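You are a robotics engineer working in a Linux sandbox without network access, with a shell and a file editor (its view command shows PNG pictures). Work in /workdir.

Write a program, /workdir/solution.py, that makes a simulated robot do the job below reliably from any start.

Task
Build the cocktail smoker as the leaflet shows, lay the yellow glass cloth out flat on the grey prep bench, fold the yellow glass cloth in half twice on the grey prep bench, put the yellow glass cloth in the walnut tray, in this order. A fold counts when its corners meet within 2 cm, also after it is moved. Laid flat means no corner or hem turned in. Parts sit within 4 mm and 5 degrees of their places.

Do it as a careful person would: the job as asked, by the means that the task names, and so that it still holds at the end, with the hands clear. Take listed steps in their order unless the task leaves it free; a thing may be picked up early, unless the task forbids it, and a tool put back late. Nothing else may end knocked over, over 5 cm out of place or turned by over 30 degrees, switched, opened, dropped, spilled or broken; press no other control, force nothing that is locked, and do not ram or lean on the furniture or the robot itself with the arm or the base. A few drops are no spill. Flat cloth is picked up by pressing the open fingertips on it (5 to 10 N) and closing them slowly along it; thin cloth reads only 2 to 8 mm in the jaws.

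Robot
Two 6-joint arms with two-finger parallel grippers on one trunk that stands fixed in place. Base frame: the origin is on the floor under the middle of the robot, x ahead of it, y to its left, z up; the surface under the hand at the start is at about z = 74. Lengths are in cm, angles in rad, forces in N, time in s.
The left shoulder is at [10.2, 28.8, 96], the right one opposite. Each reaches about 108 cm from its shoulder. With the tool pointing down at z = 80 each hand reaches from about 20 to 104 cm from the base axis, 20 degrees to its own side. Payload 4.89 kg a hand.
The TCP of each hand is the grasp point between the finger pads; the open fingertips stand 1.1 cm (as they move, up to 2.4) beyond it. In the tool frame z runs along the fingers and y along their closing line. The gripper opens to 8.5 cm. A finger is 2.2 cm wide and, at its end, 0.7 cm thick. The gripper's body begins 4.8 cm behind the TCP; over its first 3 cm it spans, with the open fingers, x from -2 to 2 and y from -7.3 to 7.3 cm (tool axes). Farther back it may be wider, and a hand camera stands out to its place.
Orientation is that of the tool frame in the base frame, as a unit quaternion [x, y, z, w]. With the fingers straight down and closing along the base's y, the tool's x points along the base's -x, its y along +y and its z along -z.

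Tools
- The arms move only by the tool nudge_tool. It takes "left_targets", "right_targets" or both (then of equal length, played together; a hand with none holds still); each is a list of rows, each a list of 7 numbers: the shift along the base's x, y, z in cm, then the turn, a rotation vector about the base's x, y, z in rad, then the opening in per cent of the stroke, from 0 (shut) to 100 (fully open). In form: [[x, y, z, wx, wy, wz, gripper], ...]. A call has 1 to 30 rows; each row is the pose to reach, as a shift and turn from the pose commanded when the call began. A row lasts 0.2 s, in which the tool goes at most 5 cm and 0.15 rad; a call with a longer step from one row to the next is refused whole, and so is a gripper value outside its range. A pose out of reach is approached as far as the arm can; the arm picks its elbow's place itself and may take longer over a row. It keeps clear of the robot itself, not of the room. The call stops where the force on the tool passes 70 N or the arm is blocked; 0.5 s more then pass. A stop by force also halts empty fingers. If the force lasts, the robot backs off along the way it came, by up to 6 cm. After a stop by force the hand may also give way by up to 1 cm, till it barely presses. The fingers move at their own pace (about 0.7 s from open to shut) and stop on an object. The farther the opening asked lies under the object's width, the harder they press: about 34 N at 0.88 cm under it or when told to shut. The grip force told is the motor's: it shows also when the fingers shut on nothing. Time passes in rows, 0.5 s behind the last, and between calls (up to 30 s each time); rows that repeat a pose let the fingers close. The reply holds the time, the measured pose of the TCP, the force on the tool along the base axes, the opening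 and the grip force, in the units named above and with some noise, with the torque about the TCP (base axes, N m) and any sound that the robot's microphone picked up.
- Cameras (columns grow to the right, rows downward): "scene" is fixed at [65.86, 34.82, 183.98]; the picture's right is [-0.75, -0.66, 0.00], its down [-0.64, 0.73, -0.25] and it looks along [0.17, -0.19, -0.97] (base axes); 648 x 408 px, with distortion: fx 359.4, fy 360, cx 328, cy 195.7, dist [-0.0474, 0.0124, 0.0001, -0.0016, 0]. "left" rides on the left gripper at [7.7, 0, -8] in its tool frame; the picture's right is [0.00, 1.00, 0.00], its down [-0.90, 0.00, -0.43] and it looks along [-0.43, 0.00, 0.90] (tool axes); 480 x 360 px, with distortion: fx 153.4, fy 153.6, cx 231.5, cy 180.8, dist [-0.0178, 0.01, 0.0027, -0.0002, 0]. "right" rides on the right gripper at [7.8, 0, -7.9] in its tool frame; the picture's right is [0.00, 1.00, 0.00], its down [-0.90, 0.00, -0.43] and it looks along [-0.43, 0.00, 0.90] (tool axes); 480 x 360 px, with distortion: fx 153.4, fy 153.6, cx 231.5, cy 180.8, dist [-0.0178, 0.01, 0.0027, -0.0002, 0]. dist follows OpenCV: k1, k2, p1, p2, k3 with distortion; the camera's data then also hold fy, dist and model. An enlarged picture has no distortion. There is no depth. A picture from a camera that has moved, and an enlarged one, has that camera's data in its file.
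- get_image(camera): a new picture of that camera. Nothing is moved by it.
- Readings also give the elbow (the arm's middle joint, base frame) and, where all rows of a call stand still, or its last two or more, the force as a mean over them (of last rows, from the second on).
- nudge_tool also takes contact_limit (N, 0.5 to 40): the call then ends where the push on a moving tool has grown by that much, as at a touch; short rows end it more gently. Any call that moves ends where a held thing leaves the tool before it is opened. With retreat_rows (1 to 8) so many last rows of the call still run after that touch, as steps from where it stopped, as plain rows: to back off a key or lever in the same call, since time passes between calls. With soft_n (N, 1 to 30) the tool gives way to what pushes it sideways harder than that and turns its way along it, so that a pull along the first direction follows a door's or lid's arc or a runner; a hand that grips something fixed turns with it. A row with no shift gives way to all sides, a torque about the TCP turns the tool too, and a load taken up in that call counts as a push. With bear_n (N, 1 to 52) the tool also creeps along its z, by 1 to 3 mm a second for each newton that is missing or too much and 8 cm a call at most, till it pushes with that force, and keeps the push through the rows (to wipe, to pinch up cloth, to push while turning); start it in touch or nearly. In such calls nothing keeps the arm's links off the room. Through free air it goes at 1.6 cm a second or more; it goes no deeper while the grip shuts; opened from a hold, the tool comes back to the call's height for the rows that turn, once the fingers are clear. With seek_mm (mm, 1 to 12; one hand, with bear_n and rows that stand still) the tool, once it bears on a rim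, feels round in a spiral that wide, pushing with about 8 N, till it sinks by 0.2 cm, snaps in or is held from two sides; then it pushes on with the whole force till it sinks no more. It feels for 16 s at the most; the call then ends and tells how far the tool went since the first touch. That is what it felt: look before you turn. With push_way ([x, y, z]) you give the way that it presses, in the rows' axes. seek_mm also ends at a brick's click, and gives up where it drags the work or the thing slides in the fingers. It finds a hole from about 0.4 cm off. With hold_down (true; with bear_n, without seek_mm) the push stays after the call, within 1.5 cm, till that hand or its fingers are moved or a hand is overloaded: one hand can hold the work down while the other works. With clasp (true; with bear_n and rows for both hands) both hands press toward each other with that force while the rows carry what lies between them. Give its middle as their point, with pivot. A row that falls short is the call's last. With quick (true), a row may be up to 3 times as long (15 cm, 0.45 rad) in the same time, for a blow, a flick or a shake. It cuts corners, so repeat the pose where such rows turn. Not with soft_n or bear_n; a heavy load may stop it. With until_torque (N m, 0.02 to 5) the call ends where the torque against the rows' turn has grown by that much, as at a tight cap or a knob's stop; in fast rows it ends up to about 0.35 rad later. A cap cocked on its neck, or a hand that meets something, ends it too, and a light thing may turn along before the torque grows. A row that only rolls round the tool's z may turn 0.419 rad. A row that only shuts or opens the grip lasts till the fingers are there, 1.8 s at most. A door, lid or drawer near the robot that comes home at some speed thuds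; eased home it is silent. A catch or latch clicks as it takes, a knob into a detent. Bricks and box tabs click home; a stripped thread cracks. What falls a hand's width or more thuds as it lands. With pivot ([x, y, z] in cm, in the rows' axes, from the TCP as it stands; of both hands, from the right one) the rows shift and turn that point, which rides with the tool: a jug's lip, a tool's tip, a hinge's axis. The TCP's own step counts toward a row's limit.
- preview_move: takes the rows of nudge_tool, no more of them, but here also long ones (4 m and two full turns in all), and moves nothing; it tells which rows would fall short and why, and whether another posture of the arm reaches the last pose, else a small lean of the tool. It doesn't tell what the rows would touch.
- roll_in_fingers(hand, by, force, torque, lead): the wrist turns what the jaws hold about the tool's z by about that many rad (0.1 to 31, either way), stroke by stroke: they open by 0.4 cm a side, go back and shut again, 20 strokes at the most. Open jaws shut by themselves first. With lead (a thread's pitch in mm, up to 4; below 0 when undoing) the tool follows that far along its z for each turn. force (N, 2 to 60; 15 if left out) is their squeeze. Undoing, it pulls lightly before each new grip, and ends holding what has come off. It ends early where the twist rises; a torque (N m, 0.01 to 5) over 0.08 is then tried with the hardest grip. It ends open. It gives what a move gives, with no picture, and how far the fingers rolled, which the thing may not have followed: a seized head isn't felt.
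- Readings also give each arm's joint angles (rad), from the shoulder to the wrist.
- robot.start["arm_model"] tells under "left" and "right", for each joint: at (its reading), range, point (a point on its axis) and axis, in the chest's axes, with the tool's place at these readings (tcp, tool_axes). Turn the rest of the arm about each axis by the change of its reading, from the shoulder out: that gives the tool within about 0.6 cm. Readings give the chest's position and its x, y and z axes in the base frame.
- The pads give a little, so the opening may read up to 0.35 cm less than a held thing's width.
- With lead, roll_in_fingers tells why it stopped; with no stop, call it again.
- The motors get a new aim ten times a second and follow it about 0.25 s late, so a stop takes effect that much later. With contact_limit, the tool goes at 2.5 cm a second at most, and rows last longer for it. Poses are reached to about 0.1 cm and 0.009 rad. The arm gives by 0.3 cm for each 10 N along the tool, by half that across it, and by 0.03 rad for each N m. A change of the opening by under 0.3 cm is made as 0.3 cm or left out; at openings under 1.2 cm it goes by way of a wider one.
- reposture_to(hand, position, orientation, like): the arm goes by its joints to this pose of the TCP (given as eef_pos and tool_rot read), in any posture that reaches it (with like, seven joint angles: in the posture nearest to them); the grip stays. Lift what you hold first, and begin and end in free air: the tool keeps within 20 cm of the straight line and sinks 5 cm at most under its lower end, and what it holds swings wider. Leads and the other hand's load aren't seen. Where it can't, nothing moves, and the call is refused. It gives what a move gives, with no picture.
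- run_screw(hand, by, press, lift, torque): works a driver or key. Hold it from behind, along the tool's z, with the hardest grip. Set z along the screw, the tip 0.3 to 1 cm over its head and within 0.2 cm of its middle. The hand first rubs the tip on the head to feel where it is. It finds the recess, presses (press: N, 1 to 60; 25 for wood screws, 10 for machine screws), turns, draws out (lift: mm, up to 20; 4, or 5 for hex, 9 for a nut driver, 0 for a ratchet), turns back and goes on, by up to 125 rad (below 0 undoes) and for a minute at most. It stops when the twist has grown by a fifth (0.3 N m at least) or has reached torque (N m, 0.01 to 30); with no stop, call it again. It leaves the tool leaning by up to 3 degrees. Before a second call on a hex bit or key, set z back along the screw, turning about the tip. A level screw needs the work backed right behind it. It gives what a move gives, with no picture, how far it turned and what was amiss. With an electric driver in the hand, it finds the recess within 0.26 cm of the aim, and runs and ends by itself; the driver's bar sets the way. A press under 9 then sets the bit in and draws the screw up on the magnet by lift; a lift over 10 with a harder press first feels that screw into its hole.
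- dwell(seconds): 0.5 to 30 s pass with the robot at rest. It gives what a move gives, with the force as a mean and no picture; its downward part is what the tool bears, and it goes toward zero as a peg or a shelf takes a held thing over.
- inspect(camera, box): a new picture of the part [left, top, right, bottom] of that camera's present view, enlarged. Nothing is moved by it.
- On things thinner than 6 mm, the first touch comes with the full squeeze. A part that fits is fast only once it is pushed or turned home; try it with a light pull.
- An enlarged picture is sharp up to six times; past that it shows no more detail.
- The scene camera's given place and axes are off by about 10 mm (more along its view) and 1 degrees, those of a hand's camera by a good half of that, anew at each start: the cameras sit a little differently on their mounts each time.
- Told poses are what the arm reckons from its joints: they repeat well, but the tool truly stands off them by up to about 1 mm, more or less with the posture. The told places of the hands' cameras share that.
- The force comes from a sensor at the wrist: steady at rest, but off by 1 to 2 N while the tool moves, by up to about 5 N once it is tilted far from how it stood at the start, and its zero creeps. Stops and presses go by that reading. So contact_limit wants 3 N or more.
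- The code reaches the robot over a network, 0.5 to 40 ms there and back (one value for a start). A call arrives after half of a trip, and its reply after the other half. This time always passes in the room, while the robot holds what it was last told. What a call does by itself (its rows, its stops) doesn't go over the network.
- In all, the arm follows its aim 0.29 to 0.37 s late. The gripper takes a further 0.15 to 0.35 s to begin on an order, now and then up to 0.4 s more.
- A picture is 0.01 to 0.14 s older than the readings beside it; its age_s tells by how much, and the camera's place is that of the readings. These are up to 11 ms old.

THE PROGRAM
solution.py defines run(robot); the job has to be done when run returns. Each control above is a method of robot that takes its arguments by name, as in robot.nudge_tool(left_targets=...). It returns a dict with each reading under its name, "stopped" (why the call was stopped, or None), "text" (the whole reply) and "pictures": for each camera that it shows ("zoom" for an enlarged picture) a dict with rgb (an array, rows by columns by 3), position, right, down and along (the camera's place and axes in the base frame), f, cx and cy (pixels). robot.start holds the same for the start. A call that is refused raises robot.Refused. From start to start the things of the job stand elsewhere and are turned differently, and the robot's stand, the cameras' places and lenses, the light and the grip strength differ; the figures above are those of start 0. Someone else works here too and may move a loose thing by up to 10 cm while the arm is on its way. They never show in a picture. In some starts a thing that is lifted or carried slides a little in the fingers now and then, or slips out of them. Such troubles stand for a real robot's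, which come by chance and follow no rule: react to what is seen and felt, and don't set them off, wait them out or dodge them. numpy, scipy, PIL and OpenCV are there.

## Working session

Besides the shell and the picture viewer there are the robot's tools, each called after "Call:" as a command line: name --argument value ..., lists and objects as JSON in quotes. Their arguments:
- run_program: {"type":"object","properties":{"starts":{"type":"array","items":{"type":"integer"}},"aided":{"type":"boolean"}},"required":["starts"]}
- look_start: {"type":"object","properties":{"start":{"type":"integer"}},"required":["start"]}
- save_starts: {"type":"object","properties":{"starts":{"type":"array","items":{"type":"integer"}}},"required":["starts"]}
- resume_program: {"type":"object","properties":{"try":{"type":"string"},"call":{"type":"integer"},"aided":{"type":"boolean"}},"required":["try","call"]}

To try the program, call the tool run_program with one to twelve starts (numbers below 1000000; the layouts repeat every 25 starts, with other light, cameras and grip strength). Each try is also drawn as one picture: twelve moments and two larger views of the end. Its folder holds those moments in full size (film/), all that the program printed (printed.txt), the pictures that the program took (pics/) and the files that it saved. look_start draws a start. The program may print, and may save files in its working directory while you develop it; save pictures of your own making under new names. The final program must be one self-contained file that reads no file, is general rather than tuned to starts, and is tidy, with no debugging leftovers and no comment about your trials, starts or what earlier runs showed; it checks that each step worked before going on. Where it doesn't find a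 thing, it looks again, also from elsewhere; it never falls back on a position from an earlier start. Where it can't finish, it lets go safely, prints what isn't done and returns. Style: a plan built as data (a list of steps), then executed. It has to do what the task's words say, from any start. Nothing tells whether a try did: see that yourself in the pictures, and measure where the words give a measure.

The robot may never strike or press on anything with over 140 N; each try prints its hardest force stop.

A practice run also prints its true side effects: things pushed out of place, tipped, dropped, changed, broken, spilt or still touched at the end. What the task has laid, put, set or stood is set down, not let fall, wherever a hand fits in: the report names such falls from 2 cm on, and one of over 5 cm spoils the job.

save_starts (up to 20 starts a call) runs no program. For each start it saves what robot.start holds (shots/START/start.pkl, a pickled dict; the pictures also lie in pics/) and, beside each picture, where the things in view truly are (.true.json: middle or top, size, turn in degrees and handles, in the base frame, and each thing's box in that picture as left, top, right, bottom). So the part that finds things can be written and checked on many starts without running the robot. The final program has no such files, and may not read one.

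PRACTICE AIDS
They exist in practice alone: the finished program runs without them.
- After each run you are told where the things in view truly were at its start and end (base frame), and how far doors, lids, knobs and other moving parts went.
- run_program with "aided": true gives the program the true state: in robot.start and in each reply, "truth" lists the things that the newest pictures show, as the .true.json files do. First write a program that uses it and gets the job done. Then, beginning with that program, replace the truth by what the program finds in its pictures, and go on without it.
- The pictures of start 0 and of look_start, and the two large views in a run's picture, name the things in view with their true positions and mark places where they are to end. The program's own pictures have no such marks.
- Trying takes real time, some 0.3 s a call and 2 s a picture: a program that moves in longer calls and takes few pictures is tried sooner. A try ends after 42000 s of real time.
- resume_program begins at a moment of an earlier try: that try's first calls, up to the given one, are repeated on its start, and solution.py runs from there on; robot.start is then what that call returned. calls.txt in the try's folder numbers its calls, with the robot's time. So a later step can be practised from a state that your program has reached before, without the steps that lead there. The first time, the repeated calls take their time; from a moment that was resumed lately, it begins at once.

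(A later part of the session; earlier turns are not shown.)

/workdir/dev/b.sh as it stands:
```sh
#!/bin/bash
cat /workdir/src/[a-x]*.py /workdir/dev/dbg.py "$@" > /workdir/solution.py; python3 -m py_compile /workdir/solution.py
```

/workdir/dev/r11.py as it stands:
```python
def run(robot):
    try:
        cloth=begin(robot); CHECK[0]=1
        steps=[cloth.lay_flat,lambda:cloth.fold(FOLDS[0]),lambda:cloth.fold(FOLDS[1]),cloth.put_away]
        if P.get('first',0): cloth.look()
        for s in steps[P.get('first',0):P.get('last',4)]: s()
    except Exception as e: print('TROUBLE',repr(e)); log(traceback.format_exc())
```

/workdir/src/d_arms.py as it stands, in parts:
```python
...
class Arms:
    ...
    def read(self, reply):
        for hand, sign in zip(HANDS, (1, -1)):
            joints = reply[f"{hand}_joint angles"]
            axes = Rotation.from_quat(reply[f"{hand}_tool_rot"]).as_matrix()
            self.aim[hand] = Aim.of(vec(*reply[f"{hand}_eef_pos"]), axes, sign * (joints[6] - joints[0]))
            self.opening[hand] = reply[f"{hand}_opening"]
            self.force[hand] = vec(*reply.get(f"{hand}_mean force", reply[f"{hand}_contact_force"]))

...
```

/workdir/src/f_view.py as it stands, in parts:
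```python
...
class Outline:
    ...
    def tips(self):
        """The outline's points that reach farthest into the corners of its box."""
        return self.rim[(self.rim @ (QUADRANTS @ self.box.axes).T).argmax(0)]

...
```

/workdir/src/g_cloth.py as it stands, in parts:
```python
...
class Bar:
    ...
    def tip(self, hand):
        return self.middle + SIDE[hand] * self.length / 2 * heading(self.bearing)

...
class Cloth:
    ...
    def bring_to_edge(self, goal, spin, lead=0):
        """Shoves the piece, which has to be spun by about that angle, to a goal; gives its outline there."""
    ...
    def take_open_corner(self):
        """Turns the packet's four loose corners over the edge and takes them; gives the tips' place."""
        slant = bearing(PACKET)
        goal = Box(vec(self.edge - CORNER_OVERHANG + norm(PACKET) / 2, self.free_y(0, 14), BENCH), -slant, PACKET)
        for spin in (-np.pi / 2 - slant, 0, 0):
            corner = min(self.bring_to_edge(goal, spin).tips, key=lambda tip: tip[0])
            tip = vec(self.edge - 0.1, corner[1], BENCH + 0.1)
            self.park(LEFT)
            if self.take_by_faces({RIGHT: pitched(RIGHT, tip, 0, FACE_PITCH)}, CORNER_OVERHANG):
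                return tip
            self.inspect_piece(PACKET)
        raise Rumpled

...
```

View /workdir/view/a.png

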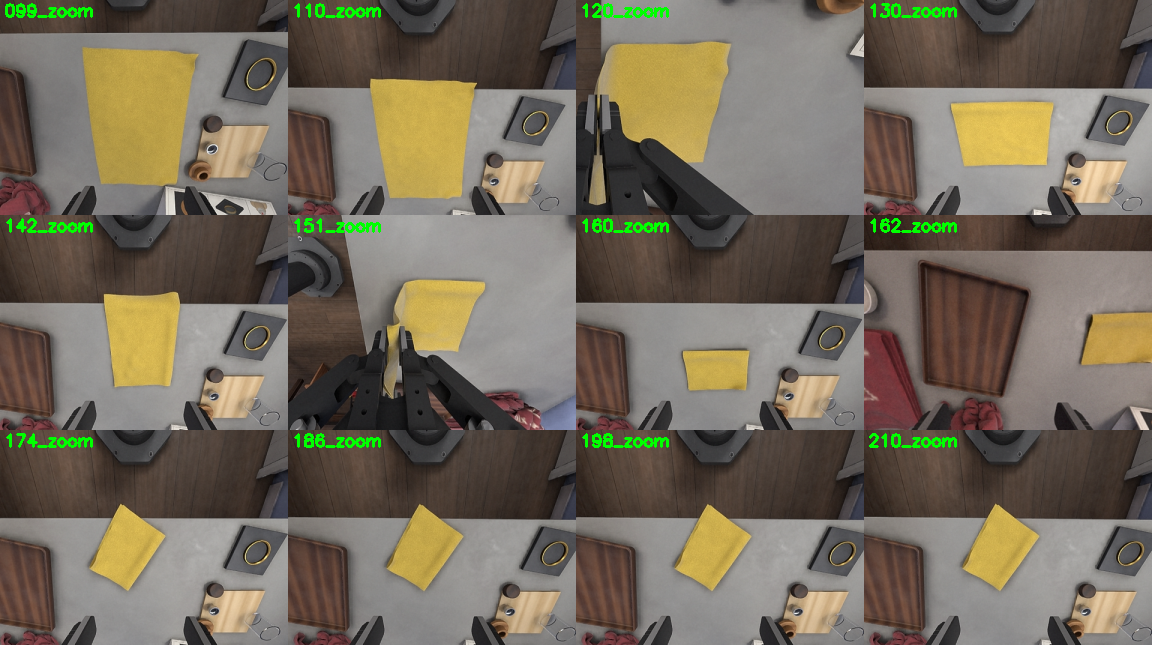

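```bash
cd /workdir && python3 - <<'E'
p='/workdir/src/g_cloth.py'; s=open(p).read()
s=s.replace("corner = self.bring_to_edge(goal, spin).tips[1]","corner = min(self.bring_to_edge(goal, spin).tips, key=lambda tip: tip[0])"); open(p,'w').write(s)
E
echo '{"verbose":1,"first":3}' > dev/par.json; dev/b.sh dev/r4.py dev/dbg2.py dev/r11.py; grep -E " 28[0-9]\.[0-9] s" runs/046_start17/calls.txt
```

```text
128 285.2 s nudge_tool
129 285.2 s inspect
130 287.8 s nudge_tool
131 287.8 s inspect
```

```bash
cd /workdir && ls src dev && wc -l src/*.py && cat dev/par.json && cat dev/b.sh && cat src/g_cloth.py
```

```text
dev:
b.sh
caps.py
cl.py
data.py
dbg.py
dbg2.py
e1.py
e10.py
e11.py
e12.py
e13.py
e2.py
e3.py
e4.py
e5.py
e6.py
e7.py
e8.py
e9.py
errs.pkl
g_cloth_midline.txt
g_cloth_old.txt
ik.py
lay.py
lib.py
mk.sh
mont.py
mount_11.pkl
mount_12.pkl
mount_13.pkl
mount_14.pkl
mount_15.pkl
mount_16.pkl
mount_17.pkl
mount_18.pkl
mount_19.pkl
mount_3.pkl
mount_7.pkl
mount_9.pkl
over.pkl
par.json
pv.sh
r1.py
r10.py
r11.py
r2.py
r3.py
r4.py
r5.py
r6.py
r7.py
r8.py
r9.py
s1.py
s2.py
state_17.pkl
sum.sh
t1.py
t10.py
t11.py
t12.py
t13.py
t14.py
t15.py
t16.py
t2.py
t3.py
t4.py
t5.py
t6.py
t7.py
t8.py
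t9.py
tv.py
v.py

src:
a_base.py
b_picture.py
c_parts.py
d_arms.py
e_smoker.py
f_view.py
g_cloth.py
   75 src/a_base.py
   80 src/b_picture.py
  226 src/c_parts.py
  181 src/d_arms.py
  250 src/e_smoker.py
  154 src/f_view.py
  411 src/g_cloth.py
 1377 total
{"verbose":1,"first":3}
#!/bin/bash
cat /workdir/src/[a-x]*.py /workdir/dev/dbg.py "$@" > /workdir/solution.py; python3 -m py_compile /workdir/solution.py

# ---------------------------------------------------------------- handling the cloth

TIP = finger_length(0.5)
SIDE = {LEFT: 1, RIGHT: -1}
PARKED = {LEFT: Aim(vec(62, 42, 104)), RIGHT: Aim(vec(58, -36, 104))}
PINCH_OPENING, FACE_OPENING, FACE_PITCH = 4.4, 5.5, 1.1
HEM_OVERHANG, CORNER_OVERHANG, OVERSHOOT = 2.7, 3.7, 0.2
PACKET = CLOTH / 2
# How far behind its end, and how high, the held hem goes while the flat cloth is laid down
LAYING_WAY = ((30, 33.3), (28.8, 24.5), (23.8, 20.3), (15, 13.3), (6.3, 5.8), (0, 0.8))


class Rumpled(Exception):
    """The cloth has slipped from a hand or lost its shape."""


def touching(hand, tip, yaw, lean=(0.0, 0.0, 0.0), level_jaws=False):
    """The aim that has the shut fingertips at tip."""
    aim = Aim(tip, yaw, lean)
    return within_reach(hand, aim.moved(-TIP * aim.axes[:, 2]), TIP, 1.2, level_jaws)


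def pitched(hand, tip, toward, pitch):
    """The aim for a grip on the cloth's faces, with the fingers pitched toward a bearing."""
    return touching(hand, tip, toward - SIDE[hand] * np.pi / 2, -pitch * heading(toward + np.pi / 2))


def reaches(hand, tip, yaw=0.0, level_jaws=False):
    try:
        return norm(touching(hand, tip, yaw, level_jaws=level_jaws).lean) <= 0.7
    except Trouble:
        return False


@dataclass(frozen=True)
class Bar:
    """The line between the fingertips of both hands, with its bearing from the right hand to the left. The left and
    the right hand are each twisted against that bearing, splayed with the wrist outward and rolled with it ahead."""
    middle: np.ndarray
    bearing: float
    length: float
    twist: np.ndarray
    splay: np.ndarray
    roll: np.ndarray

    @property
    def ahead(self):
        return heading(self.bearing + np.pi / 2)

    def tip(self, hand):
        return self.middle + SIDE[hand] * self.length / 2 * heading(self.bearing)

    def aims(self):
        aims = {}
        for hand, twist, splay, roll in zip(HANDS, self.twist, self.splay, self.roll):
            upright = Aim(self.tip(hand), self.bearing + twist)
            axes = turn(-roll * heading(self.bearing)) @ turn(SIDE[hand] * splay * self.ahead) @ upright.axes
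            aim = Aim.of(upright.tcp, axes, upright.yaw)
            aims[hand] = touching(hand, aim.tcp, aim.yaw, aim.lean)
        return aims

    def moved(self, shift):
        return replace(self, middle=self.middle + shift)

    def at(self, middle, roll):
        return replace(self, middle=middle, roll=np.full(2, roll))

    def drawn_in(self):
        """The bar, brought as much nearer to the robot as the hands need."""
        for shift in np.arange(0, 20, 0.5):
            bar = self.moved(vec(-shift, 0, 0))
            if all(reaches(hand, bar.tip(hand)) for hand in HANDS):
                break
        return bar

    def toward(self, other, steps):
        """The bars on the way to another."""
        return [replace(other, **{key: (1 - share) * getattr(self, key) + share * getattr(other, key)
                                  for key in ("middle", "bearing", "length", "splay", "roll")})
                for share in np.arange(1, steps + 1) / steps]


@dataclass(frozen=True)
class Fold:
    """A fold across a piece so long and wide. Before it, fingertips that far ahead of the piece's middle
    spin the piece by an angle and draw it to the bench's edge. The hands that take it there are splayed so."""
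    size: np.ndarray
    lead: float
    spin: float
    splay: np.ndarray


class Cloth:
    """Lays the cloth flat, folds it and puts it away."""

    def __init__(self, arms):
        self.arms = arms
        self.edge = self.room = self.stack = self.place = self.view = None

    # Seeing

    def park(self, hand):
        self.arms.grip[hand] = STROKE
        self.arms.travel(hand, PARKED[hand])

    def view_from(self, hand, x, y, z=BENCH + 0.2):
        """The map of a level that the hand's camera gives from high above a place."""
        self.arms.grip[hand] = STROKE
        self.arms.travel(hand, within_reach(hand, Aim(vec(x, y, BENCH + 30))))
        return TopView(self.arms.zoom(hand, (70, 0, 400, 250)).mounted(self.arms.mount[hand]), z)

    def look(self, x=78):
        """The cloth's outline, seen from above where it was last and else from elsewhere."""
        self.park(RIGHT)
        last = self.view.outline.box.middle[1] if self.view else 8
        for place in ((x, np.clip(last, 2, 30)), (78, -5), (78, 25), (78, 45)):
            view = self.view_from(LEFT, *place)
            if view.outline:
                self.view = view
                return view.outline
        raise Trouble("the cloth wasn't found")

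    def choose_place(self, stack):
        """Finds where there is room for the flat cloth, between the tray and the smoker."""
        y = self.look().box.middle[1]
        self.edge, low, high = TopView(self.arms.overview(LEFT)).free_strip(y)
        self.stack, self.room = stack, vec(low, min(high, stack[1] - SLATE_RADIUS) if stack[1] > y else high)
        self.place = Box(vec(self.edge + CLOTH[0] / 2 + 2.5, self.free_y(10, CLOTH[1] / 2 + 3.5), BENCH), 0, CLOTH)

    def free_y(self, wish, margin):
        """The y nearest to a wish that keeps a margin to the things on both sides, as far as there is room."""
        spare = max(0, np.ptp(self.room) / 2 - margin)
        return np.clip(wish, self.room.mean() - spare, self.room.mean() + spare)

    def find_tray(self):
        for place in ((76, -28), (82, -10), (78, -48)):
            tray = self.view_from(RIGHT, *place, TRAY_SEEN_AT).tray(self.edge)
            if tray:
                return tray
        raise Trouble("the tray wasn't found")

    # Gripping and dragging

    def hover(self, hand, aim, opening):
        self.arms.grip[hand] = opening
        self.arms.travel(hand, within_reach(hand, aim.moved(6 * UP), TIP, spare=0.3))

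    def holds(self, hand):
        return self.arms.grip[hand] == 0 and self.arms.opening[hand] > 0.1

    def carry(self, way, pace=2.0, **options):
        """Moves the hands, which hold the cloth, through bars or {hand: aim}."""
        way = [goal.aims() if isinstance(goal, Bar) else goal for goal in way]
        self.arms.follow(way, pace=pace, **options)
        if not all(self.holds(hand) for hand in way[0]):
            raise Rumpled

    def let_go(self, shifts, opening):
        """Opens the jaws, draws each hand off the cloth by its shift and raises it."""
        arms = self.arms
        arms.play({hand: [(arms.aim[hand], opening)] * 4 for hand in shifts})
        arms.follow([{hand: within_reach(hand, arms.aim[hand].moved(shift + height * UP), TIP, 0.3)
                      for hand, shift in shifts.items()} for height in (1.5, 8)], pace=1.5)
        for hand in sorted(shifts, reverse=True):
            arms.move(hand, within_reach(hand, arms.aim[hand].raised_to(CLEAR_HEIGHT), TIP, 0.3))

    def put_down(self):
        """Clears the empty hands away and trails what is still held out on the bench."""
        arms = self.arms
        holder = next((hand for hand in HANDS if self.holds(hand)), None)
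        for hand in HANDS:
            if hand != holder:
                self.let_go({hand: -3 * arms.aim[hand].axes[:, 2]}, 3)
                self.park(hand)
        if holder:
            end = self.place.middle + vec(-12, 0, 1)
            arms.move(holder, within_reach(holder, arms.aim[holder].raised_to(BENCH + 30), TIP, 0.3),
                      *(touching(holder, end + vec(ahead, 0, height), 0) for ahead, height in ((14, 40), (18, 24), (0, 0))), pace=3)
            self.let_go({holder: np.zeros(3)}, 3)

    def drag(self, hand, aim, opening, way, force):
        """Sets the fingertips on the cloth at an aim and drags it through a way of (shift, spin)."""
        arms = self.arms
        self.park(LEFT if hand == RIGHT else RIGHT)
        self.hover(hand, aim, opening)
        arms.move(hand, aim.moved(1.5 * UP))
        arms.feel(hand, aim.moved(-UP), 0.5, 3)
        first = arms.aim[hand]
        aims = [first] * 2
        for shift, spin in way:
            last, goal = aims[-1], replace(first.moved(shift), yaw=first.yaw + spin)
            count = 1 + int(max(norm(goal.tcp - last.tcp) / 0.8, abs(goal.yaw - last.yaw) / 0.1))
            aims += [last.toward(goal, (i + 1) / count) for i in range(count)]
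        arms.press({hand: aims}, force, [opening] * len(aims))
        arms.move(hand, within_reach(hand, arms.aim[hand].moved(6 * UP), TIP, 0.3))

    def slide(self, point, shift):
        """Drags one point of the cloth by a shut fingertip, with the hand's camera turned away from the smoker."""
        ends = [at_height(point, BENCH), at_height(point + shift, BENCH)]
        hand = min(HANDS, key=lambda hand: max(norm(end - ARM_BASE[hand]) for end in ends))
        yaw = np.clip(bearing(self.stack - point), -1.6, 1.6) if norm(level(self.stack - point)) < 22 else 0
        lean = max((touching(hand, end, yaw).lean for end in ends), key=norm)
        self.drag(hand, touching(hand, ends[0], yaw, lean), 0, [(shift, 0)], 3)

    def shove(self, box, middle, spin, lead):
        """Moves the whole piece by two open fingertips; it is spun where it has room on all sides."""
        way = [(middle - box.middle, spin)]
        if abs(spin) > 0.3:
            radius = norm(box.size) / 2 + 1
            pivot = vec(self.edge + radius, self.free_y(box.middle[1], radius), BENCH) - box.middle
            way = [(pivot, 0), (pivot, spin)] + way
        point = box.middle - lead * box.axes[0]
        way = [(shift + (turn(angle * UP) - np.eye(3)) @ (point - box.middle), angle) for shift, angle in way]
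        yaw = wrap(box.bearing + (0 if lead else np.pi / 2) + spin / 2, np.pi) - spin / 2
        self.drag(LEFT, Aim(at_height(point, BENCH + finger_length(STROKE)), yaw), STROKE, way, 4)

    def inspect_piece(self, size):
        """The outline of the cloth, which has to be a rectangle of this size."""
        outline = self.look(self.edge + 10)
        if np.abs(outline.box.size - size - 0.3).max() > 1.8 or outline.area < 0.88 * size.prod():
            raise Rumpled
        return outline

    def bring_to_edge(self, goal, spin, lead=0):
        """Shoves the piece, which has to be spun by about that angle, to a goal; gives its outline there."""
        outline = self.view.outline
        for _ in range(4):
            spin += wrap(goal.bearing - outline.box.bearing - spin, np.pi)
            if abs(spin) < 0.07 and (np.abs(goal.middle - outline.box.middle)[:2] < (0.6, 2.5)).all():
                return outline
            self.shove(outline.box, goal.middle, spin, lead)
            outline, spin = self.inspect_piece(goal.size), 0
        raise Rumpled

    def take_by_faces(self, aims, overhang):
        """Takes what juts over the bench's edge: the lower finger rises under it, then stays while the jaws shut.
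        Where a hand gets nothing, both withdraw. Tells whether the cloth is held."""
        arms = self.arms

        def opened(opening, back=0.0, height=0.0):
            return {hand: aim.moved(opening / 2 * aim.axes[:, 1] * np.sign(aim.axes[2, 1]) + vec(-back, 0, height)
                                    + (TIP - finger_length(opening)) * aim.axes[:, 2]) for hand, aim in aims.items()}

        outside = [opened(FACE_OPENING, overhang + 1.5, height) for height in (7, -2.3)]
        for hand, aim in outside[0].items():
            arms.grip[hand] = FACE_OPENING
            arms.travel(hand, replace(aim.moved(14 * UP), lean=0.3 * aim.lean))
        arms.follow(outside, pace=3, rest=0)
        if not arms.follow([opened(FACE_OPENING, 0, -2.3), opened(FACE_OPENING)], pace=1.2):
            openings = [*np.arange(FACE_OPENING, 1.1, -0.6), 0, 0, 0, 0]
            arms.play({hand: [(opened(opening)[hand], opening) for opening in openings] for hand in aims})
        if all(self.holds(hand) for hand in aims):
            return True
        arms.jaws(2, *aims)
        arms.follow([opened(2, overhang + 1.5, height) for height in (0, 8)])
        return False

    # Laying flat

    def take_corner(self, hand, corners):
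        """Pinches the first corner within reach, along the hem that leads from it to the other hand."""
        arms = self.arms
        for corner in corners:
            hem, yaw = corner.inward - SIDE[hand] * np.pi / 4, wrap(corner.inward + SIDE[hand] * np.pi / 4)
            tip = at_height(corner.point + (PINCH_OPENING / 2 + 0.2) * heading(hem) + 1.5 * heading(yaw), BENCH)
            yaw = yaw if abs(yaw) < 2.3 else wrap(yaw, np.pi)
            if reaches(hand, tip, yaw, level_jaws=True):
                break
        else:
            raise Rumpled
        shy = 0.5 * (norm(level(self.stack - tip)) < 19) * np.sign(heading(yaw) @ (tip - self.stack))
        aim = touching(hand, tip, yaw, shy * heading(yaw + np.pi / 2), level_jaws=True)
        self.hover(hand, aim, PINCH_OPENING)
        arms.move(hand, *(aim.moved((height + 1.1 * np.sin(norm(aim.lean))) * UP) for height in (1.5, 0.2)), pace=2.5)
        openings = [PINCH_OPENING, *np.arange(PINCH_OPENING, 1.2, -1.1), 1.2, 0]
        arms.press({hand: [arms.aim[hand]] * len(openings)}, 7, openings)
        self.carry([{hand: aim.moved(3 * UP)}])

    def take_two_corners(self):
        """Takes both ends of the left hem where that lies free, else one corner and then one that trails from it."""
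        arms, x, y = self.arms, self.edge + 15, self.place.middle[1] - 6
        near, far = ([c for c in self.view.corners if c.flaw < 3 and abs(wrap(c.inward - inward)) < 0.4]
                     for inward in (-np.pi / 4, -3 * np.pi / 4))
        self.park(LEFT)
        if near and far and abs(norm(far[0].point - near[0].point) - CLOTH[0] + 1.5) < 3:
            self.take_corner(LEFT, far)
            self.take_corner(RIGHT, near)
            return
        self.take_corner(RIGHT, self.view.corners)
        self.carry([{RIGHT: aim} for aim in (arms.aim[RIGHT].moved(5 * UP), Aim(vec(x, y - 13, BENCH + 33)),
                                             within_reach(RIGHT, Aim(vec(x + 7, y - 24, BENCH + 18), 0, vec(0.3, 0, 0))))], 3)
        held = arms.aim[RIGHT].tcp
        view = self.view_from(LEFT, x + 3, y + 8)
        corners = [c for c in view.corners if c.point[1] > held[1] + 13]
        self.take_corner(LEFT, sorted(corners, key=lambda c: c.flaw + 0.2 * abs(norm(c.point - held) - 35)))

    def spread(self):
        """Takes two corners, stretches the hem between them and lays the cloth down from it."""
        arms = self.arms
        self.take_two_corners()
        bar = Bar(vec(self.edge + 15, self.place.middle[1] - 6, BENCH + 30), np.pi / 2, 17,
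                  np.full(2, -np.pi / 2), vec(0.3, 0.3), vec(0, 0))
        self.carry([bar], pace=3)
        self.carry([replace(bar, length=44)], pace=0.35, contact_limit=3.5)
        bar = replace(bar, length=norm(arms.aim[LEFT].point(TIP * UP) - arms.aim[RIGHT].point(TIP * UP)) - 1.5)
        end = Bar(self.place.middle + vec(0, CLOTH[1] / 2 - 1.5, 0), 0, bar.length + 0.5, bar.twist, vec(0, 0), vec(0, -0.55))
        way = [end.moved(vec(0, -behind, height)).drawn_in() for behind, height in LAYING_WAY]
        self.carry([bar, *bar.toward(replace(way[0], length=bar.length), 10)], pace=2.5)
        self.carry(way[1:], pace=1.5)
        # Opening while they bear down and part, the jaws draw their pleats out
        openings = vec(0, 0, 1.2, 2.3, 3.4, 4.5, 5.4)
        arms.press({hand: [arms.aim[hand].moved(vec(0.37 * SIDE[hand] * opening, 0, 0)) for opening in openings]
                    for hand in HANDS}, 4, openings)
        self.let_go({hand: -3 * arms.aim[hand].axes[:, 2] for hand in HANDS}, openings[-1])

    def lay_flat(self):
        """Spreads the cloth and draws out its corners till it is a whole rectangle at its place."""
        for _ in range(6):
            outline = self.look()
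            for _ in range(6):
                if outline.area < 0.86 * CLOTH.prod():
                    break
                box = outline.box
                middle = np.clip(box.middle, self.place.middle - vec(1, 2, 0), self.place.middle + vec(2, 2, 0))
                goal = Box(middle, np.clip(box.bearing, -0.06, 0.06), CLOTH)
                outward = unit(QUADRANTS @ goal.axes)
                lacks = ((goal.corners - outline.tips) * outward).sum(1)
                if lacks.max() < 1.0 and outline.area > 0.965 * CLOTH.prod() and self.view.is_whole:
                    return
                i = lacks.argmax()
                self.slide(outline.tips[i] - 1.6 * outward[i], level(goal.corners[i] - outline.tips[i]) + 0.6 * outward[i])
                outline = self.look()
            try:
                self.spread()
            except Rumpled:
                self.put_down()
        raise Trouble("the cloth doesn't lie flat")

    # Folding

    def take_near_end(self, fold):
        """Brings the piece's near end over the edge and takes it at both sides; gives its corners and the hands' bar."""
        length, width = fold.size
        goal = Box(vec(self.edge - HEM_OVERHANG + length / 2, self.free_y(5, width / 2 + 2), BENCH), 0, fold.size)
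        for spin in (fold.spin, 0, 0):
            corners = self.bring_to_edge(goal, spin, fold.lead).tips[[1, 2]]
            bar = Bar(vec(self.edge - 0.1, corners[:, 1].mean(), BENCH + 0.1), np.pi / 2, np.ptp(corners[:, 1]) - 3.6,
                      vec(-np.pi, 0), fold.splay, np.full(2, FACE_PITCH))
            if self.take_by_faces(bar.aims(), HEM_OVERHANG):
                return corners, bar
            self.inspect_piece(fold.size)
        raise Rumpled

    def fold(self, fold):
        """Lifts the near end, which draws the far one within reach, and turns it over onto that."""
        near, bar = self.take_near_end(fold)
        half = fold.size[0] / 2
        depth = bar.middle[0] - near[:, 0].mean()
        radius = half - depth
        crease = vec(self.edge + 23.4 - half, bar.middle[1], BENCH)
        self.carry([bar.at(bar.middle + 2.5 * UP, 1.0), bar.at(crease + radius * vec(-0.48, 0, 0.95), 0.45),
                    bar.at(crease + radius * vec(-0.2, 0, 0.95), 0)], pace=1.8)
        view = TopView(self.arms.close_up(LEFT, crease + vec(half, 0, 0), 20))
        far = [view.corner_near(crease + vec(half, side * fold.size[1] / 2, 0), vec(1, side, 0)) for side in (1, -1)]
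        if far[0] is None or far[1] is None:
            raise Rumpled
        across = unit(far[0] - far[1])
        onward = np.cross(across, UP)
        end = at_height((far[0] + far[1]) / 2 - (depth - OVERSHOOT) * onward, BENCH)
        bar = replace(bar, bearing=bearing(across) + bearing(near[0] - near[1]) - np.pi / 2)
        self.carry([bar.at(end + radius * (0.56 * UP - 0.5 * onward), -0.3), bar.at(end + 1.7 * UP, -0.45)], pace=1.5)
        self.let_go({hand: onward for hand in HANDS}, 2.5)
        self.inspect_piece(vec(fold.size[1], half))

    # Putting away

    def take_open_corner(self):
        """Turns the packet's four loose corners over the edge and takes them; gives the tips' place."""
        slant = bearing(PACKET)
        goal = Box(vec(self.edge - CORNER_OVERHANG + norm(PACKET) / 2, self.free_y(0, 14), BENCH), -slant, PACKET)
        for spin in (-np.pi / 2 - slant, 0, 0):
            corner = min(self.bring_to_edge(goal, spin).tips, key=lambda tip: tip[0])
            tip = vec(self.edge - 0.1, corner[1], BENCH + 0.1)
            self.park(LEFT)
            if self.take_by_faces({RIGHT: pitched(RIGHT, tip, 0, FACE_PITCH)}, CORNER_OVERHANG):
                return tip
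            self.inspect_piece(PACKET)
        raise Rumpled

    def put_away(self):
        """Lifts the packet by its loose corners and trails it along its diagonal into the tray."""
        arms, hang = self.arms, norm(PACKET) - CORNER_OVERHANG
        tray = self.find_tray()
        tip = self.take_open_corner()
        self.carry([{RIGHT: pitched(RIGHT, tip + vec(ahead, 0, height), 0, pitch)}
                    for ahead, height, pitch in ((0, 3, 1), (5, 12, 0.5), (12, hang + 7, 0))])
        self.carry([{RIGHT: pitched(RIGHT, tray.middle + vec(6, -6, hang + 7), 0, 0)}], pace=2.5)
        tray = TopView(arms.plain(RIGHT), TRAY_SEEN_AT).tray(self.edge) or tray
        toward = tray.bearing - bearing(PACKET)
        end = tray.middle + (norm(PACKET) / 2 - hang) * heading(toward) + 0.6 * UP
        way = [{RIGHT: pitched(RIGHT, end + behind * heading(toward) + height * UP, toward, pitch)}
               for behind, height, pitch in ((hang + 7, hang + 6, 0), (hang + 7, hang + 2.5, 0), (hang - 2, hang - 2, 0),
                                             (hang / 2 - 1, hang / 2 - 0.5, 0.3), (0, 1.5, 0.55))]
        self.carry(way, pace=1.5)
        self.let_go({RIGHT: -heading(toward)}, 2.5)
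        outline = self.view_from(RIGHT, *tray.middle[:2], BENCH + 1).outline
        if not outline or (np.abs((outline.rim - tray.middle) @ tray.axes.T) > TRAY / 2).any():
            raise Trouble("the cloth doesn't lie within the tray")
        if np.abs(outline.box.size - PACKET - 0.5).max() > 2:
            raise Trouble("the cloth in the tray isn't neatly folded")
```

Call:
resume_program --try "runs/046_start17" --call 128 --aided true

```text
start 17: the program ran to its end; ended at 368 s after 33 calls; force stops 0; side effects: none; picture: runs/047_start17/film.png
truly, at the start (base frame, cm): serving slate middle [65.4, 36.7, 75.1], turned -10.0 degrees; small rocks glass middle [88.7, 44.4, 78.7], turned 138.0 degrees; oak smoker top middle [92.3, 27.2, 77.0], turned -26.0 degrees; steel burner cup middle [84.0, 28.7, 76.2], turned 91.0 degrees; dark smoker lid middle [77.2, 28.2, 75.7], turned -27.0 degrees; yellow glass cloth middle [81.9, -1.3, 76.0], its own corners [[84.1, -10.0, 74.1], [72.7, -2.2, 74.4], [70.1, -5.6, 74.4], [95.0, 2.1, 74.1]], 34% lying open; grey prep bench top [96.8, 2.3, 74.0], turned -90.0 degrees; cloth tray top [76.7, -36.9, 74.6], turned -103.0 degrees; smoker board middle [86.8, 35.6, 74.4], turned -90.0 degrees; walnut tray middle [76.7, -36.9, 75.3], turned -103.0 degrees
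truly, at the end (base frame, cm): serving slate middle [65.4, 36.7, 75.1], turned -10.0 degrees; small rocks glass middle [88.7, 44.4, 78.7], turned 138.0 degrees; oak smoker top middle [92.3, 27.2, 77.0], turned -26.0 degrees; steel burner cup middle [84.0, 28.7, 76.2], turned 91.0 degrees; dark smoker lid middle [77.2, 28.2, 75.7], turned -27.0 degrees; yellow glass cloth middle [69.7, -37.2, 75.2], its own corners [[62.4, -45.3, 76.1], [63.1, -45.9, 76.5], [63.0, -45.9, 75.9], [62.4, -45.8, 75.6]], 26% lying open; grey prep bench top [96.8, 2.3, 74.0], turned -90.0 degrees; cloth tray top [76.7, -36.9, 74.6], turned -103.0 degrees; walnut tray middle [76.7, -36.9, 75.3], turned -103.0 degrees; smoker board middle [86.8, 35.6, 74.4], turned -90.0 degrees; small white bowl middle [65.3, -62.2, 75.4], turned 180.0 degrees; cedar block middle [78.3, -69.2, 78.9], turned -90.0 degrees
```

```bash
cd /workdir && cat runs/047_start17/printed.txt | tail -40; ls runs/047_start17 runs/047_start17/pics; cat src/f_view.py
```

```text
runs/047_start17:
calls.txt
film
film.png
log.txt
pics
printed.txt
solution.py

runs/047_start17/pics:
162_left.json
162_left.png
163_right.json
163_right.png
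166_zoom.json
166_zoom.png
169_zoom.json
169_zoom.png
180_zoom.json
180_zoom.png
187_scene.json
187_scene.png
190_right.json
190_right.png
198_zoom.json
198_zoom.png


# ---------------------------------------------------------------- seeing the cloth and the tray

CLOTH = vec(40.0, 27.0)
TRAY, TRAY_SEEN_AT = vec(31.0, 25.0), BENCH + 2
QUADRANTS = np.array([(1, 1), (-1, 1), (-1, -1), (1, -1)])


@dataclass(frozen=True)
class Box:
    """A rectangle on the bench; its long side, size[0], runs along its bearing."""
    middle: np.ndarray
    bearing: float
    size: np.ndarray

    @property
    def axes(self):
        return np.array([heading(self.bearing), heading(self.bearing + np.pi / 2)])

    @property
    def corners(self):
        return self.middle + QUADRANTS * self.size / 2 @ self.axes


@dataclass(frozen=True)
class Corner:
    """A corner of an outline, the bearing into the cloth there, and how unlike a hemmed corner it is."""
    point: np.ndarray
    inward: float
    flaw: float


@dataclass(frozen=True)
class Outline:
    """The cloth's outline from above, as evenly spaced points in anticlockwise order."""
    rim: np.ndarray
    SPACING = 0.1

    @staticmethod
    def through(points):
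        points = ndimage.gaussian_filter1d(points, 1.0, axis=0, mode="wrap")
        points = np.vstack([points, points[:1]])
        run = np.concatenate([[0], np.cumsum(norm(np.diff(points, axis=0)))])
        steps = np.arange(0, run[-1], Outline.SPACING)
        outline = Outline(np.column_stack([np.interp(steps, run, values) for values in points.T]))
        return outline if outline.area > 0 else Outline(outline.rim[::-1])

    @cached_property
    def area(self):
        return np.cross(self.rim, np.roll(self.rim, -1, 0))[:, 2].sum() / 2

    @cached_property
    def box(self):
        """The smallest rectangle round the outline."""
        (x, y), size, degrees = cv2.minAreaRect(self.rim[:, :2].astype(np.float32))
        angle = np.radians(degrees + 90 * (size[0] < size[1]))
        return Box(vec(x, y, BENCH), wrap(angle, np.pi), vec(max(size), min(size)))

    @cached_property
    def tips(self):
        """The outline's points that reach farthest into the corners of its box."""
        return self.rim[(self.rim @ (QUADRANTS @ self.box.axes).T).argmax(0)]

    def bends(self):
        """For each sharp bend: where its straightened sides meet, their directions, and how crooked they are."""
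        count = len(self.rim)
        back, on = (np.roll(self.rim, steps, 0) - self.rim for steps in (25, -25))
        angles = np.arctan2(np.cross(on, back)[:, 2], (on * back).sum(1)) % (2 * np.pi)
        for i in np.flatnonzero((angles == ndimage.minimum_filter1d(angles, 30, mode="wrap")) & (angles < 2.3)):
            runs = [self.rim[(i + sign * np.arange(5, 33)) % count] for sign in (-1, 1)]
            middles = [run.mean(0) for run in runs]
            sides = [unit(np.linspace(-1, 1, len(run)) @ run) for run in runs]
            crooked = max(np.cross(run, side)[:, 2].std() for run, side in zip(runs, sides))
            sine = np.cross(*sides)[2]
            if sine < -0.5:
                yield middles[0] + sides[0] * np.cross(middles[1] - middles[0], sides[1])[2] / sine, sides, crooked


class TopView:
    """A picture redrawn as a map of one level over the bench."""
    CELL = 0.15
    X, Y = np.arange(48, 112, CELL), np.arange(-70, 70, CELL)

    def __init__(self, picture, z=BENCH + 0.2):
        self.grid = np.dstack([*np.meshgrid(self.X, self.Y, indexing="ij"), np.full((len(self.X), len(self.Y)), z)])
        self.seen = picture.shows(self.grid)
        self.light, self.red, self.yellow = np.moveaxis(sample(picture.shades, picture.pixels(self.grid)), 2, 0)
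        self.dye = self.yellow - 1.3 * self.red
        self.dye -= np.percentile(self.dye[self.seen], 45)
        self.cloth = (self.dye > 0.2) & self.seen

    def values(self, shade, points):
        return sample(shade, (points[..., [1, 0]] - vec(self.Y[0], self.X[0])) / self.CELL)

    @cached_property
    def corners(self):
        """The outline's bends, those first that look most like a hemmed corner which lies flat and free."""
        corners, steps = [], np.arange(0.5, 3.6, self.CELL)
        for point, sides, crooked in self.outline.bends() if self.outline else ():
            patch = point + steps[:, None, None] * sides[0] + steps[:, None] * sides[1]
            faded = np.median(self.dye[self.cloth]) - self.values(self.dye, patch).min()
            flaws = (abs(angle_between(*sides) - np.pi / 2) / 0.45, crooked / 0.06,
                     self.values(self.light, patch).std() / 0.03, faded / 0.25)
            corners.append(Corner(point, bearing(sum(sides)), sum(flaws)))
        return sorted(corners, key=lambda corner: corner.flaw)

    @cached_property
    def outline(self):
        """The outline of the largest yellow patch, if there is one of some size."""
        contours = cv2.findContours(self.cloth.astype(np.uint8), cv2.RETR_EXTERNAL, cv2.CHAIN_APPROX_NONE)[0]
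        columns, rows = max(contours, key=cv2.contourArea, default=np.zeros((1, 1, 2), int))[:, 0].T
        outline = Outline.through(at_height(self.grid[0, 0], BENCH) + self.CELL * np.column_stack([rows, columns, 0 * rows]))
        return outline if len(rows) > 200 and outline.area > 60 else None

    @property
    def is_whole(self):
        """Whether the outline has no corner cut off and no dent in a side."""
        rim, tips = self.outline.rim, self.outline.tips
        cut = max(min((norm(corner.point - tip) for corner in self.corners), default=9) for tip in tips)
        dent = np.cross(unit(np.roll(tips, -1, 0) - tips)[:, None], rim - tips[:, None])[..., 2].min(0).max()
        return cut < 0.75 and dent < 0.8

    def corner_near(self, guess, outward):
        """The outline's point that juts out farthest in a direction, if there is such a one near a guess."""
        rim = self.outline.rim[norm(self.outline.rim - guess) < 5] if self.outline else []
        point = max(rim, key=lambda point: point @ outward, default=None)
        return point if len(rim) and norm(point - guess) < 4.5 else None

    def free_strip(self, y):
        """The bench's near edge, and the span of y round that one in which nothing but the cloth lies."""
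        red, yellow = (shade - np.median(shade[self.seen & ~self.cloth]) for shade in (self.red, self.yellow))
        wooden = (red > 0.07) & (yellow < 2.5 * red) & self.seen
        taken = ndimage.binary_opening(wooden & ~ndimage.binary_dilation(self.cloth, iterations=12), iterations=2)
        band = np.abs(self.Y - y) < 12
        floor = taken[:, band].sum(1) > 0.5 * self.seen[:, band].sum(1)
        edge = self.X[floor & (self.X < 70)].max(initial=55)
        blocked = self.Y[taken[(self.X > edge + 3) & (self.X < edge + CLOTH[0] + 3)].sum(0) > 6]
        return edge, blocked[blocked < y].max(initial=y - 25), blocked[blocked > y].min(initial=y + 25)

    def tray(self, edge):
        """The tray's box, if a walnut patch of its size shows beyond the bench's near edge."""
        step = 2
        walnut = (self.red > 0.15) & (self.red < 0.75) & (self.yellow > 0.25 * self.red) & (self.yellow < self.red + 0.1)
        walnut = (walnut & self.seen & (self.X > edge + 0.5)[:, None])[::step, ::step].astype(np.float32)
        offsets = np.dstack([*np.mgrid[-80:81, -80:81], np.zeros((161, 161))]) * step * self.CELL
        fits = []
        for angle in np.radians(np.arange(-90, 90, 3)):
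            outside = (np.abs(offsets @ Box(0, angle, TRAY).axes.T) - TRAY / 2).max(2)
            on, off = outside < 0, (outside > 0) & (outside < 2)
            response = cv2.filter2D(walnut, -1, on / on.sum() - off / off.sum(), borderType=cv2.BORDER_CONSTANT)
            fits.append((response.max(), angle, self.grid[::step, ::step].reshape(-1, 3)[response.argmax()]))
        likeness, angle, middle = max(fits, key=lambda entry: entry[0])
        return Box(at_height(middle, BENCH), angle, TRAY) if likeness > 0.55 else None
```

View /workdir/runs/047_start17/film.png

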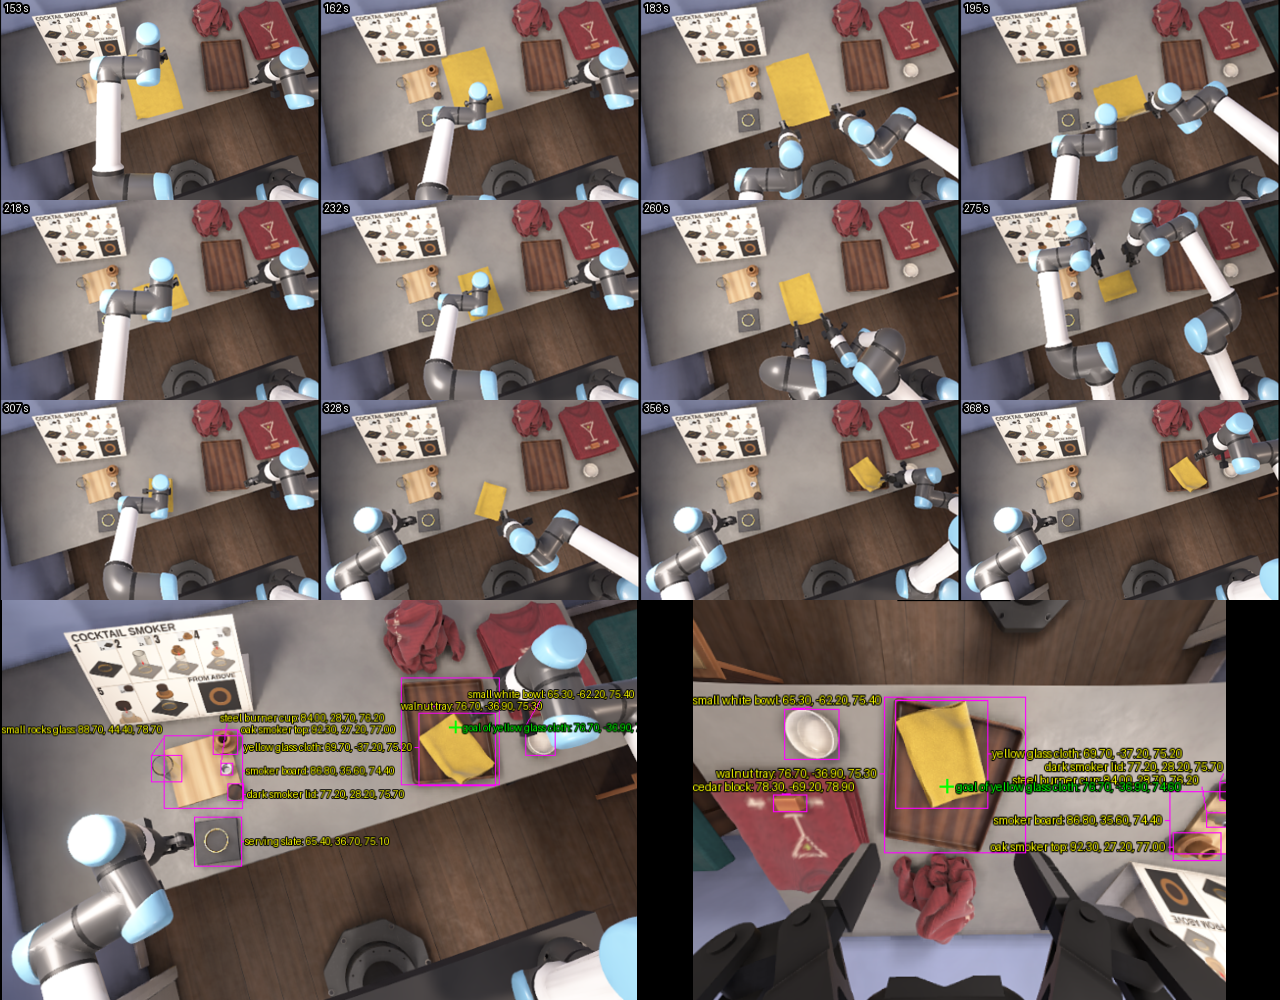

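```bash
cd /workdir && tail -70 runs/047_start17/log.txt | cut -c1-260; cat dev/dbg2.py dev/r11.py
```

```text
[ 289 #2] look area 281 box [76.29  4.62] -1.53 [20.45 14.31] [([83.7, -5.0], 1.1), ([69.0, 14.6], 1.4), ([69.6, -5.9], 2.9), ([83.1, 14.8], 3.2)] TRUE ([[82.9, -4.7, 74.8], [83.6, -4.5, 74.7], [83.4, -4.1, 74.5], [83.1, -4.2, 74.1]], 0.26)
[ 292 #3] look area 242 box [76.    4.32] -1.53 [20.73 13.91] [([83.3, -5.6], 1.7), ([69.1, 8.6], 2.6), ([82.4, 15.0], 3.6), ([69.5, -6.1], 7.2)] TRUE ([[82.9, -4.7, 74.8], [83.6, -4.5, 74.7], [83.4, -4.1, 74.5], [83.1, -4.2, 74.1]], 0.26)
[ 292 #3] TRAY [ 77.7 -38.5] -0.21 [76.7, -36.9, 75.3] -13.0
[ 292 #3] SHOVE [-11.08  -4.62] -2.2
[ 319 #12] look area 286 box [65.66 -0.35] -0.59 [20.51 14.45] [([53.2, -0.5], 1.4), ([78.2, -0.2], 2.1), ([61.2, 11.2], 2.3), ([70.2, -11.8], 5.1)] TRUE ([[53.8, 0.2, 74.3], [53.5, -0.4, 74.2], [54.0, -0.5, 74.1], [54.7, -0.3, 72.6]], 0.27)
[ 336 #17] FACES True [0.68] [-0.1 -0.9 -0.1] [ 0.3 -1.2 -0.6] [ 0.7 -1.1 -0.9] [0.9, 0.5, 1.6, 0.7, 1.4, 1.1]
[ 368 #25] look area 289 box [ 70.2  -37.48] 0.31 [20.85 14.75] [([62.6, -47.5], 3.2), ([77.9, -27.4], 3.4), ([59.4, -33.5], 5.2), ([82.2, -40.9], 5.7)] TRUE ([[62.4, -45.3, 76.1], [63.1, -45.9, 76.5], [63.0, -45.9, 75.9], [62.4, -45.8, 75.6]], 0.26)
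[ 368 #25] STOWED [ 0.7 -0.6  0.4] [ 0.6 -0.6 -0.2] [ 0.  -0.5 -0.5] 1.1

import json
P=json.load(open('/workdir/dev/par.json'))
def R4():
    SPY.get_image(camera='scene'); return rel([(1,0),(2,0),(3,0)])+' '+str(gaps())
def hook(cls,name,after=None,before=None):
    f=getattr(cls,name)
    def g(self,*a,**k):
        if before: before(self,*a,**k)
        try: r=f(self,*a,**k)
        except (Rumpled,Trouble) as e: log('RAISE',name,repr(e)); raise
        if after: after(self,r,*a,**k)
        return r
    setattr(cls,name,g)
def cshow(s,r,*a,**k):
    o=r.outline
    if o is None: return log('look: no outline')
    t=(corners_true()[0].tolist(),corners_true()[1]) if 'yellow glass cloth' in SPY.truth else ''
    log(f'look area {o.area:.0f} box {o.box.middle[:2]} {o.box.bearing:.2f} {o.box.size}',[(c.point[:2].round(1).tolist(),round(float(c.flaw),1)) for c in r.corners[:4]],'TRUE',t)
hook(Cloth,'view_from',cshow)
hook(Cloth,'choose_place',lambda s,r,*a:log('PLACE',s.edge,s.room,s.place.middle))
hook(Cloth,'take_corner',lambda s,r,h,c:log('PINCH',h,s.arms.opening[h],s.arms.aim[h].tcp))
hook(Cloth,'spread',lambda s,r:log('SPREAD'))
hook(Cloth,'put_down',before=lambda s:log('PUTDOWN',s.arms.opening))
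hook(Cloth,'slide',before=lambda s,p,d:log('SLIDE',p[:2],d[:2]))
hook(Cloth,'shove',before=lambda s,b,m,spin,l:log('SHOVE',(m-b.middle)[:2],round(spin,2)))
hook(Cloth,'lay_flat',lambda s,r:log('FLAT',round(s.view.outline.area)))
hook(Cloth,'find_tray',lambda s,r:log('TRAY',r.middle[:2],round(r.bearing,2),*([SPY.truth['walnut tray']['centre'],SPY.truth['walnut tray']['yaw']+90] if 'walnut tray' in SPY.truth else [])))
AIDED=lambda:'yellow glass cloth' in SPY.truth
hook(Cloth,'take_by_faces',lambda s,r,aims,o:log('FACES',r,[s.arms.opening[h] for h in aims],R4() if AIDED() and P.get('verbose') else ''))
def folded(s,r,f):
    t=rel([(0,1),(3,2)] if f.lead else [(1,0),(2,0),(3,0)]) if AIDED() else ''
    log('FOLD',t,max(gaps()) if AIDED() and not f.lead else '',s.view.outline.box.size)
hook(Cloth,'fold',folded)
hook(Cloth,'put_away',lambda s,r:log('STOWED',*((rel([(1,0),(2,0),(3,0)]),max(gaps())) if AIDED() else ())))
_cn=TopView.corner_near
def cn(s,g,o):
    r=_cn(s,g,o); log('far',g[:2],r); return r
TopView.corner_near=cn
FOLDS=(Fold(CLOTH,14,0,vec(-.1,.1)),Fold(vec(CLOTH[1],CLOTH[0]/2),0,-np.pi/2,vec(.1,.15)))
def run(robot):
    try:
        cloth=begin(robot); CHECK[0]=1
        steps=[cloth.lay_flat,lambda:cloth.fold(FOLDS[0]),lambda:cloth.fold(FOLDS[1]),cloth.put_away]
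        if P.get('first',0): cloth.look()
        for s in steps[P.get('first',0):P.get('last',4)]: s()
    except Exception as e: print('TROUBLE',repr(e)); log(traceback.format_exc())
```

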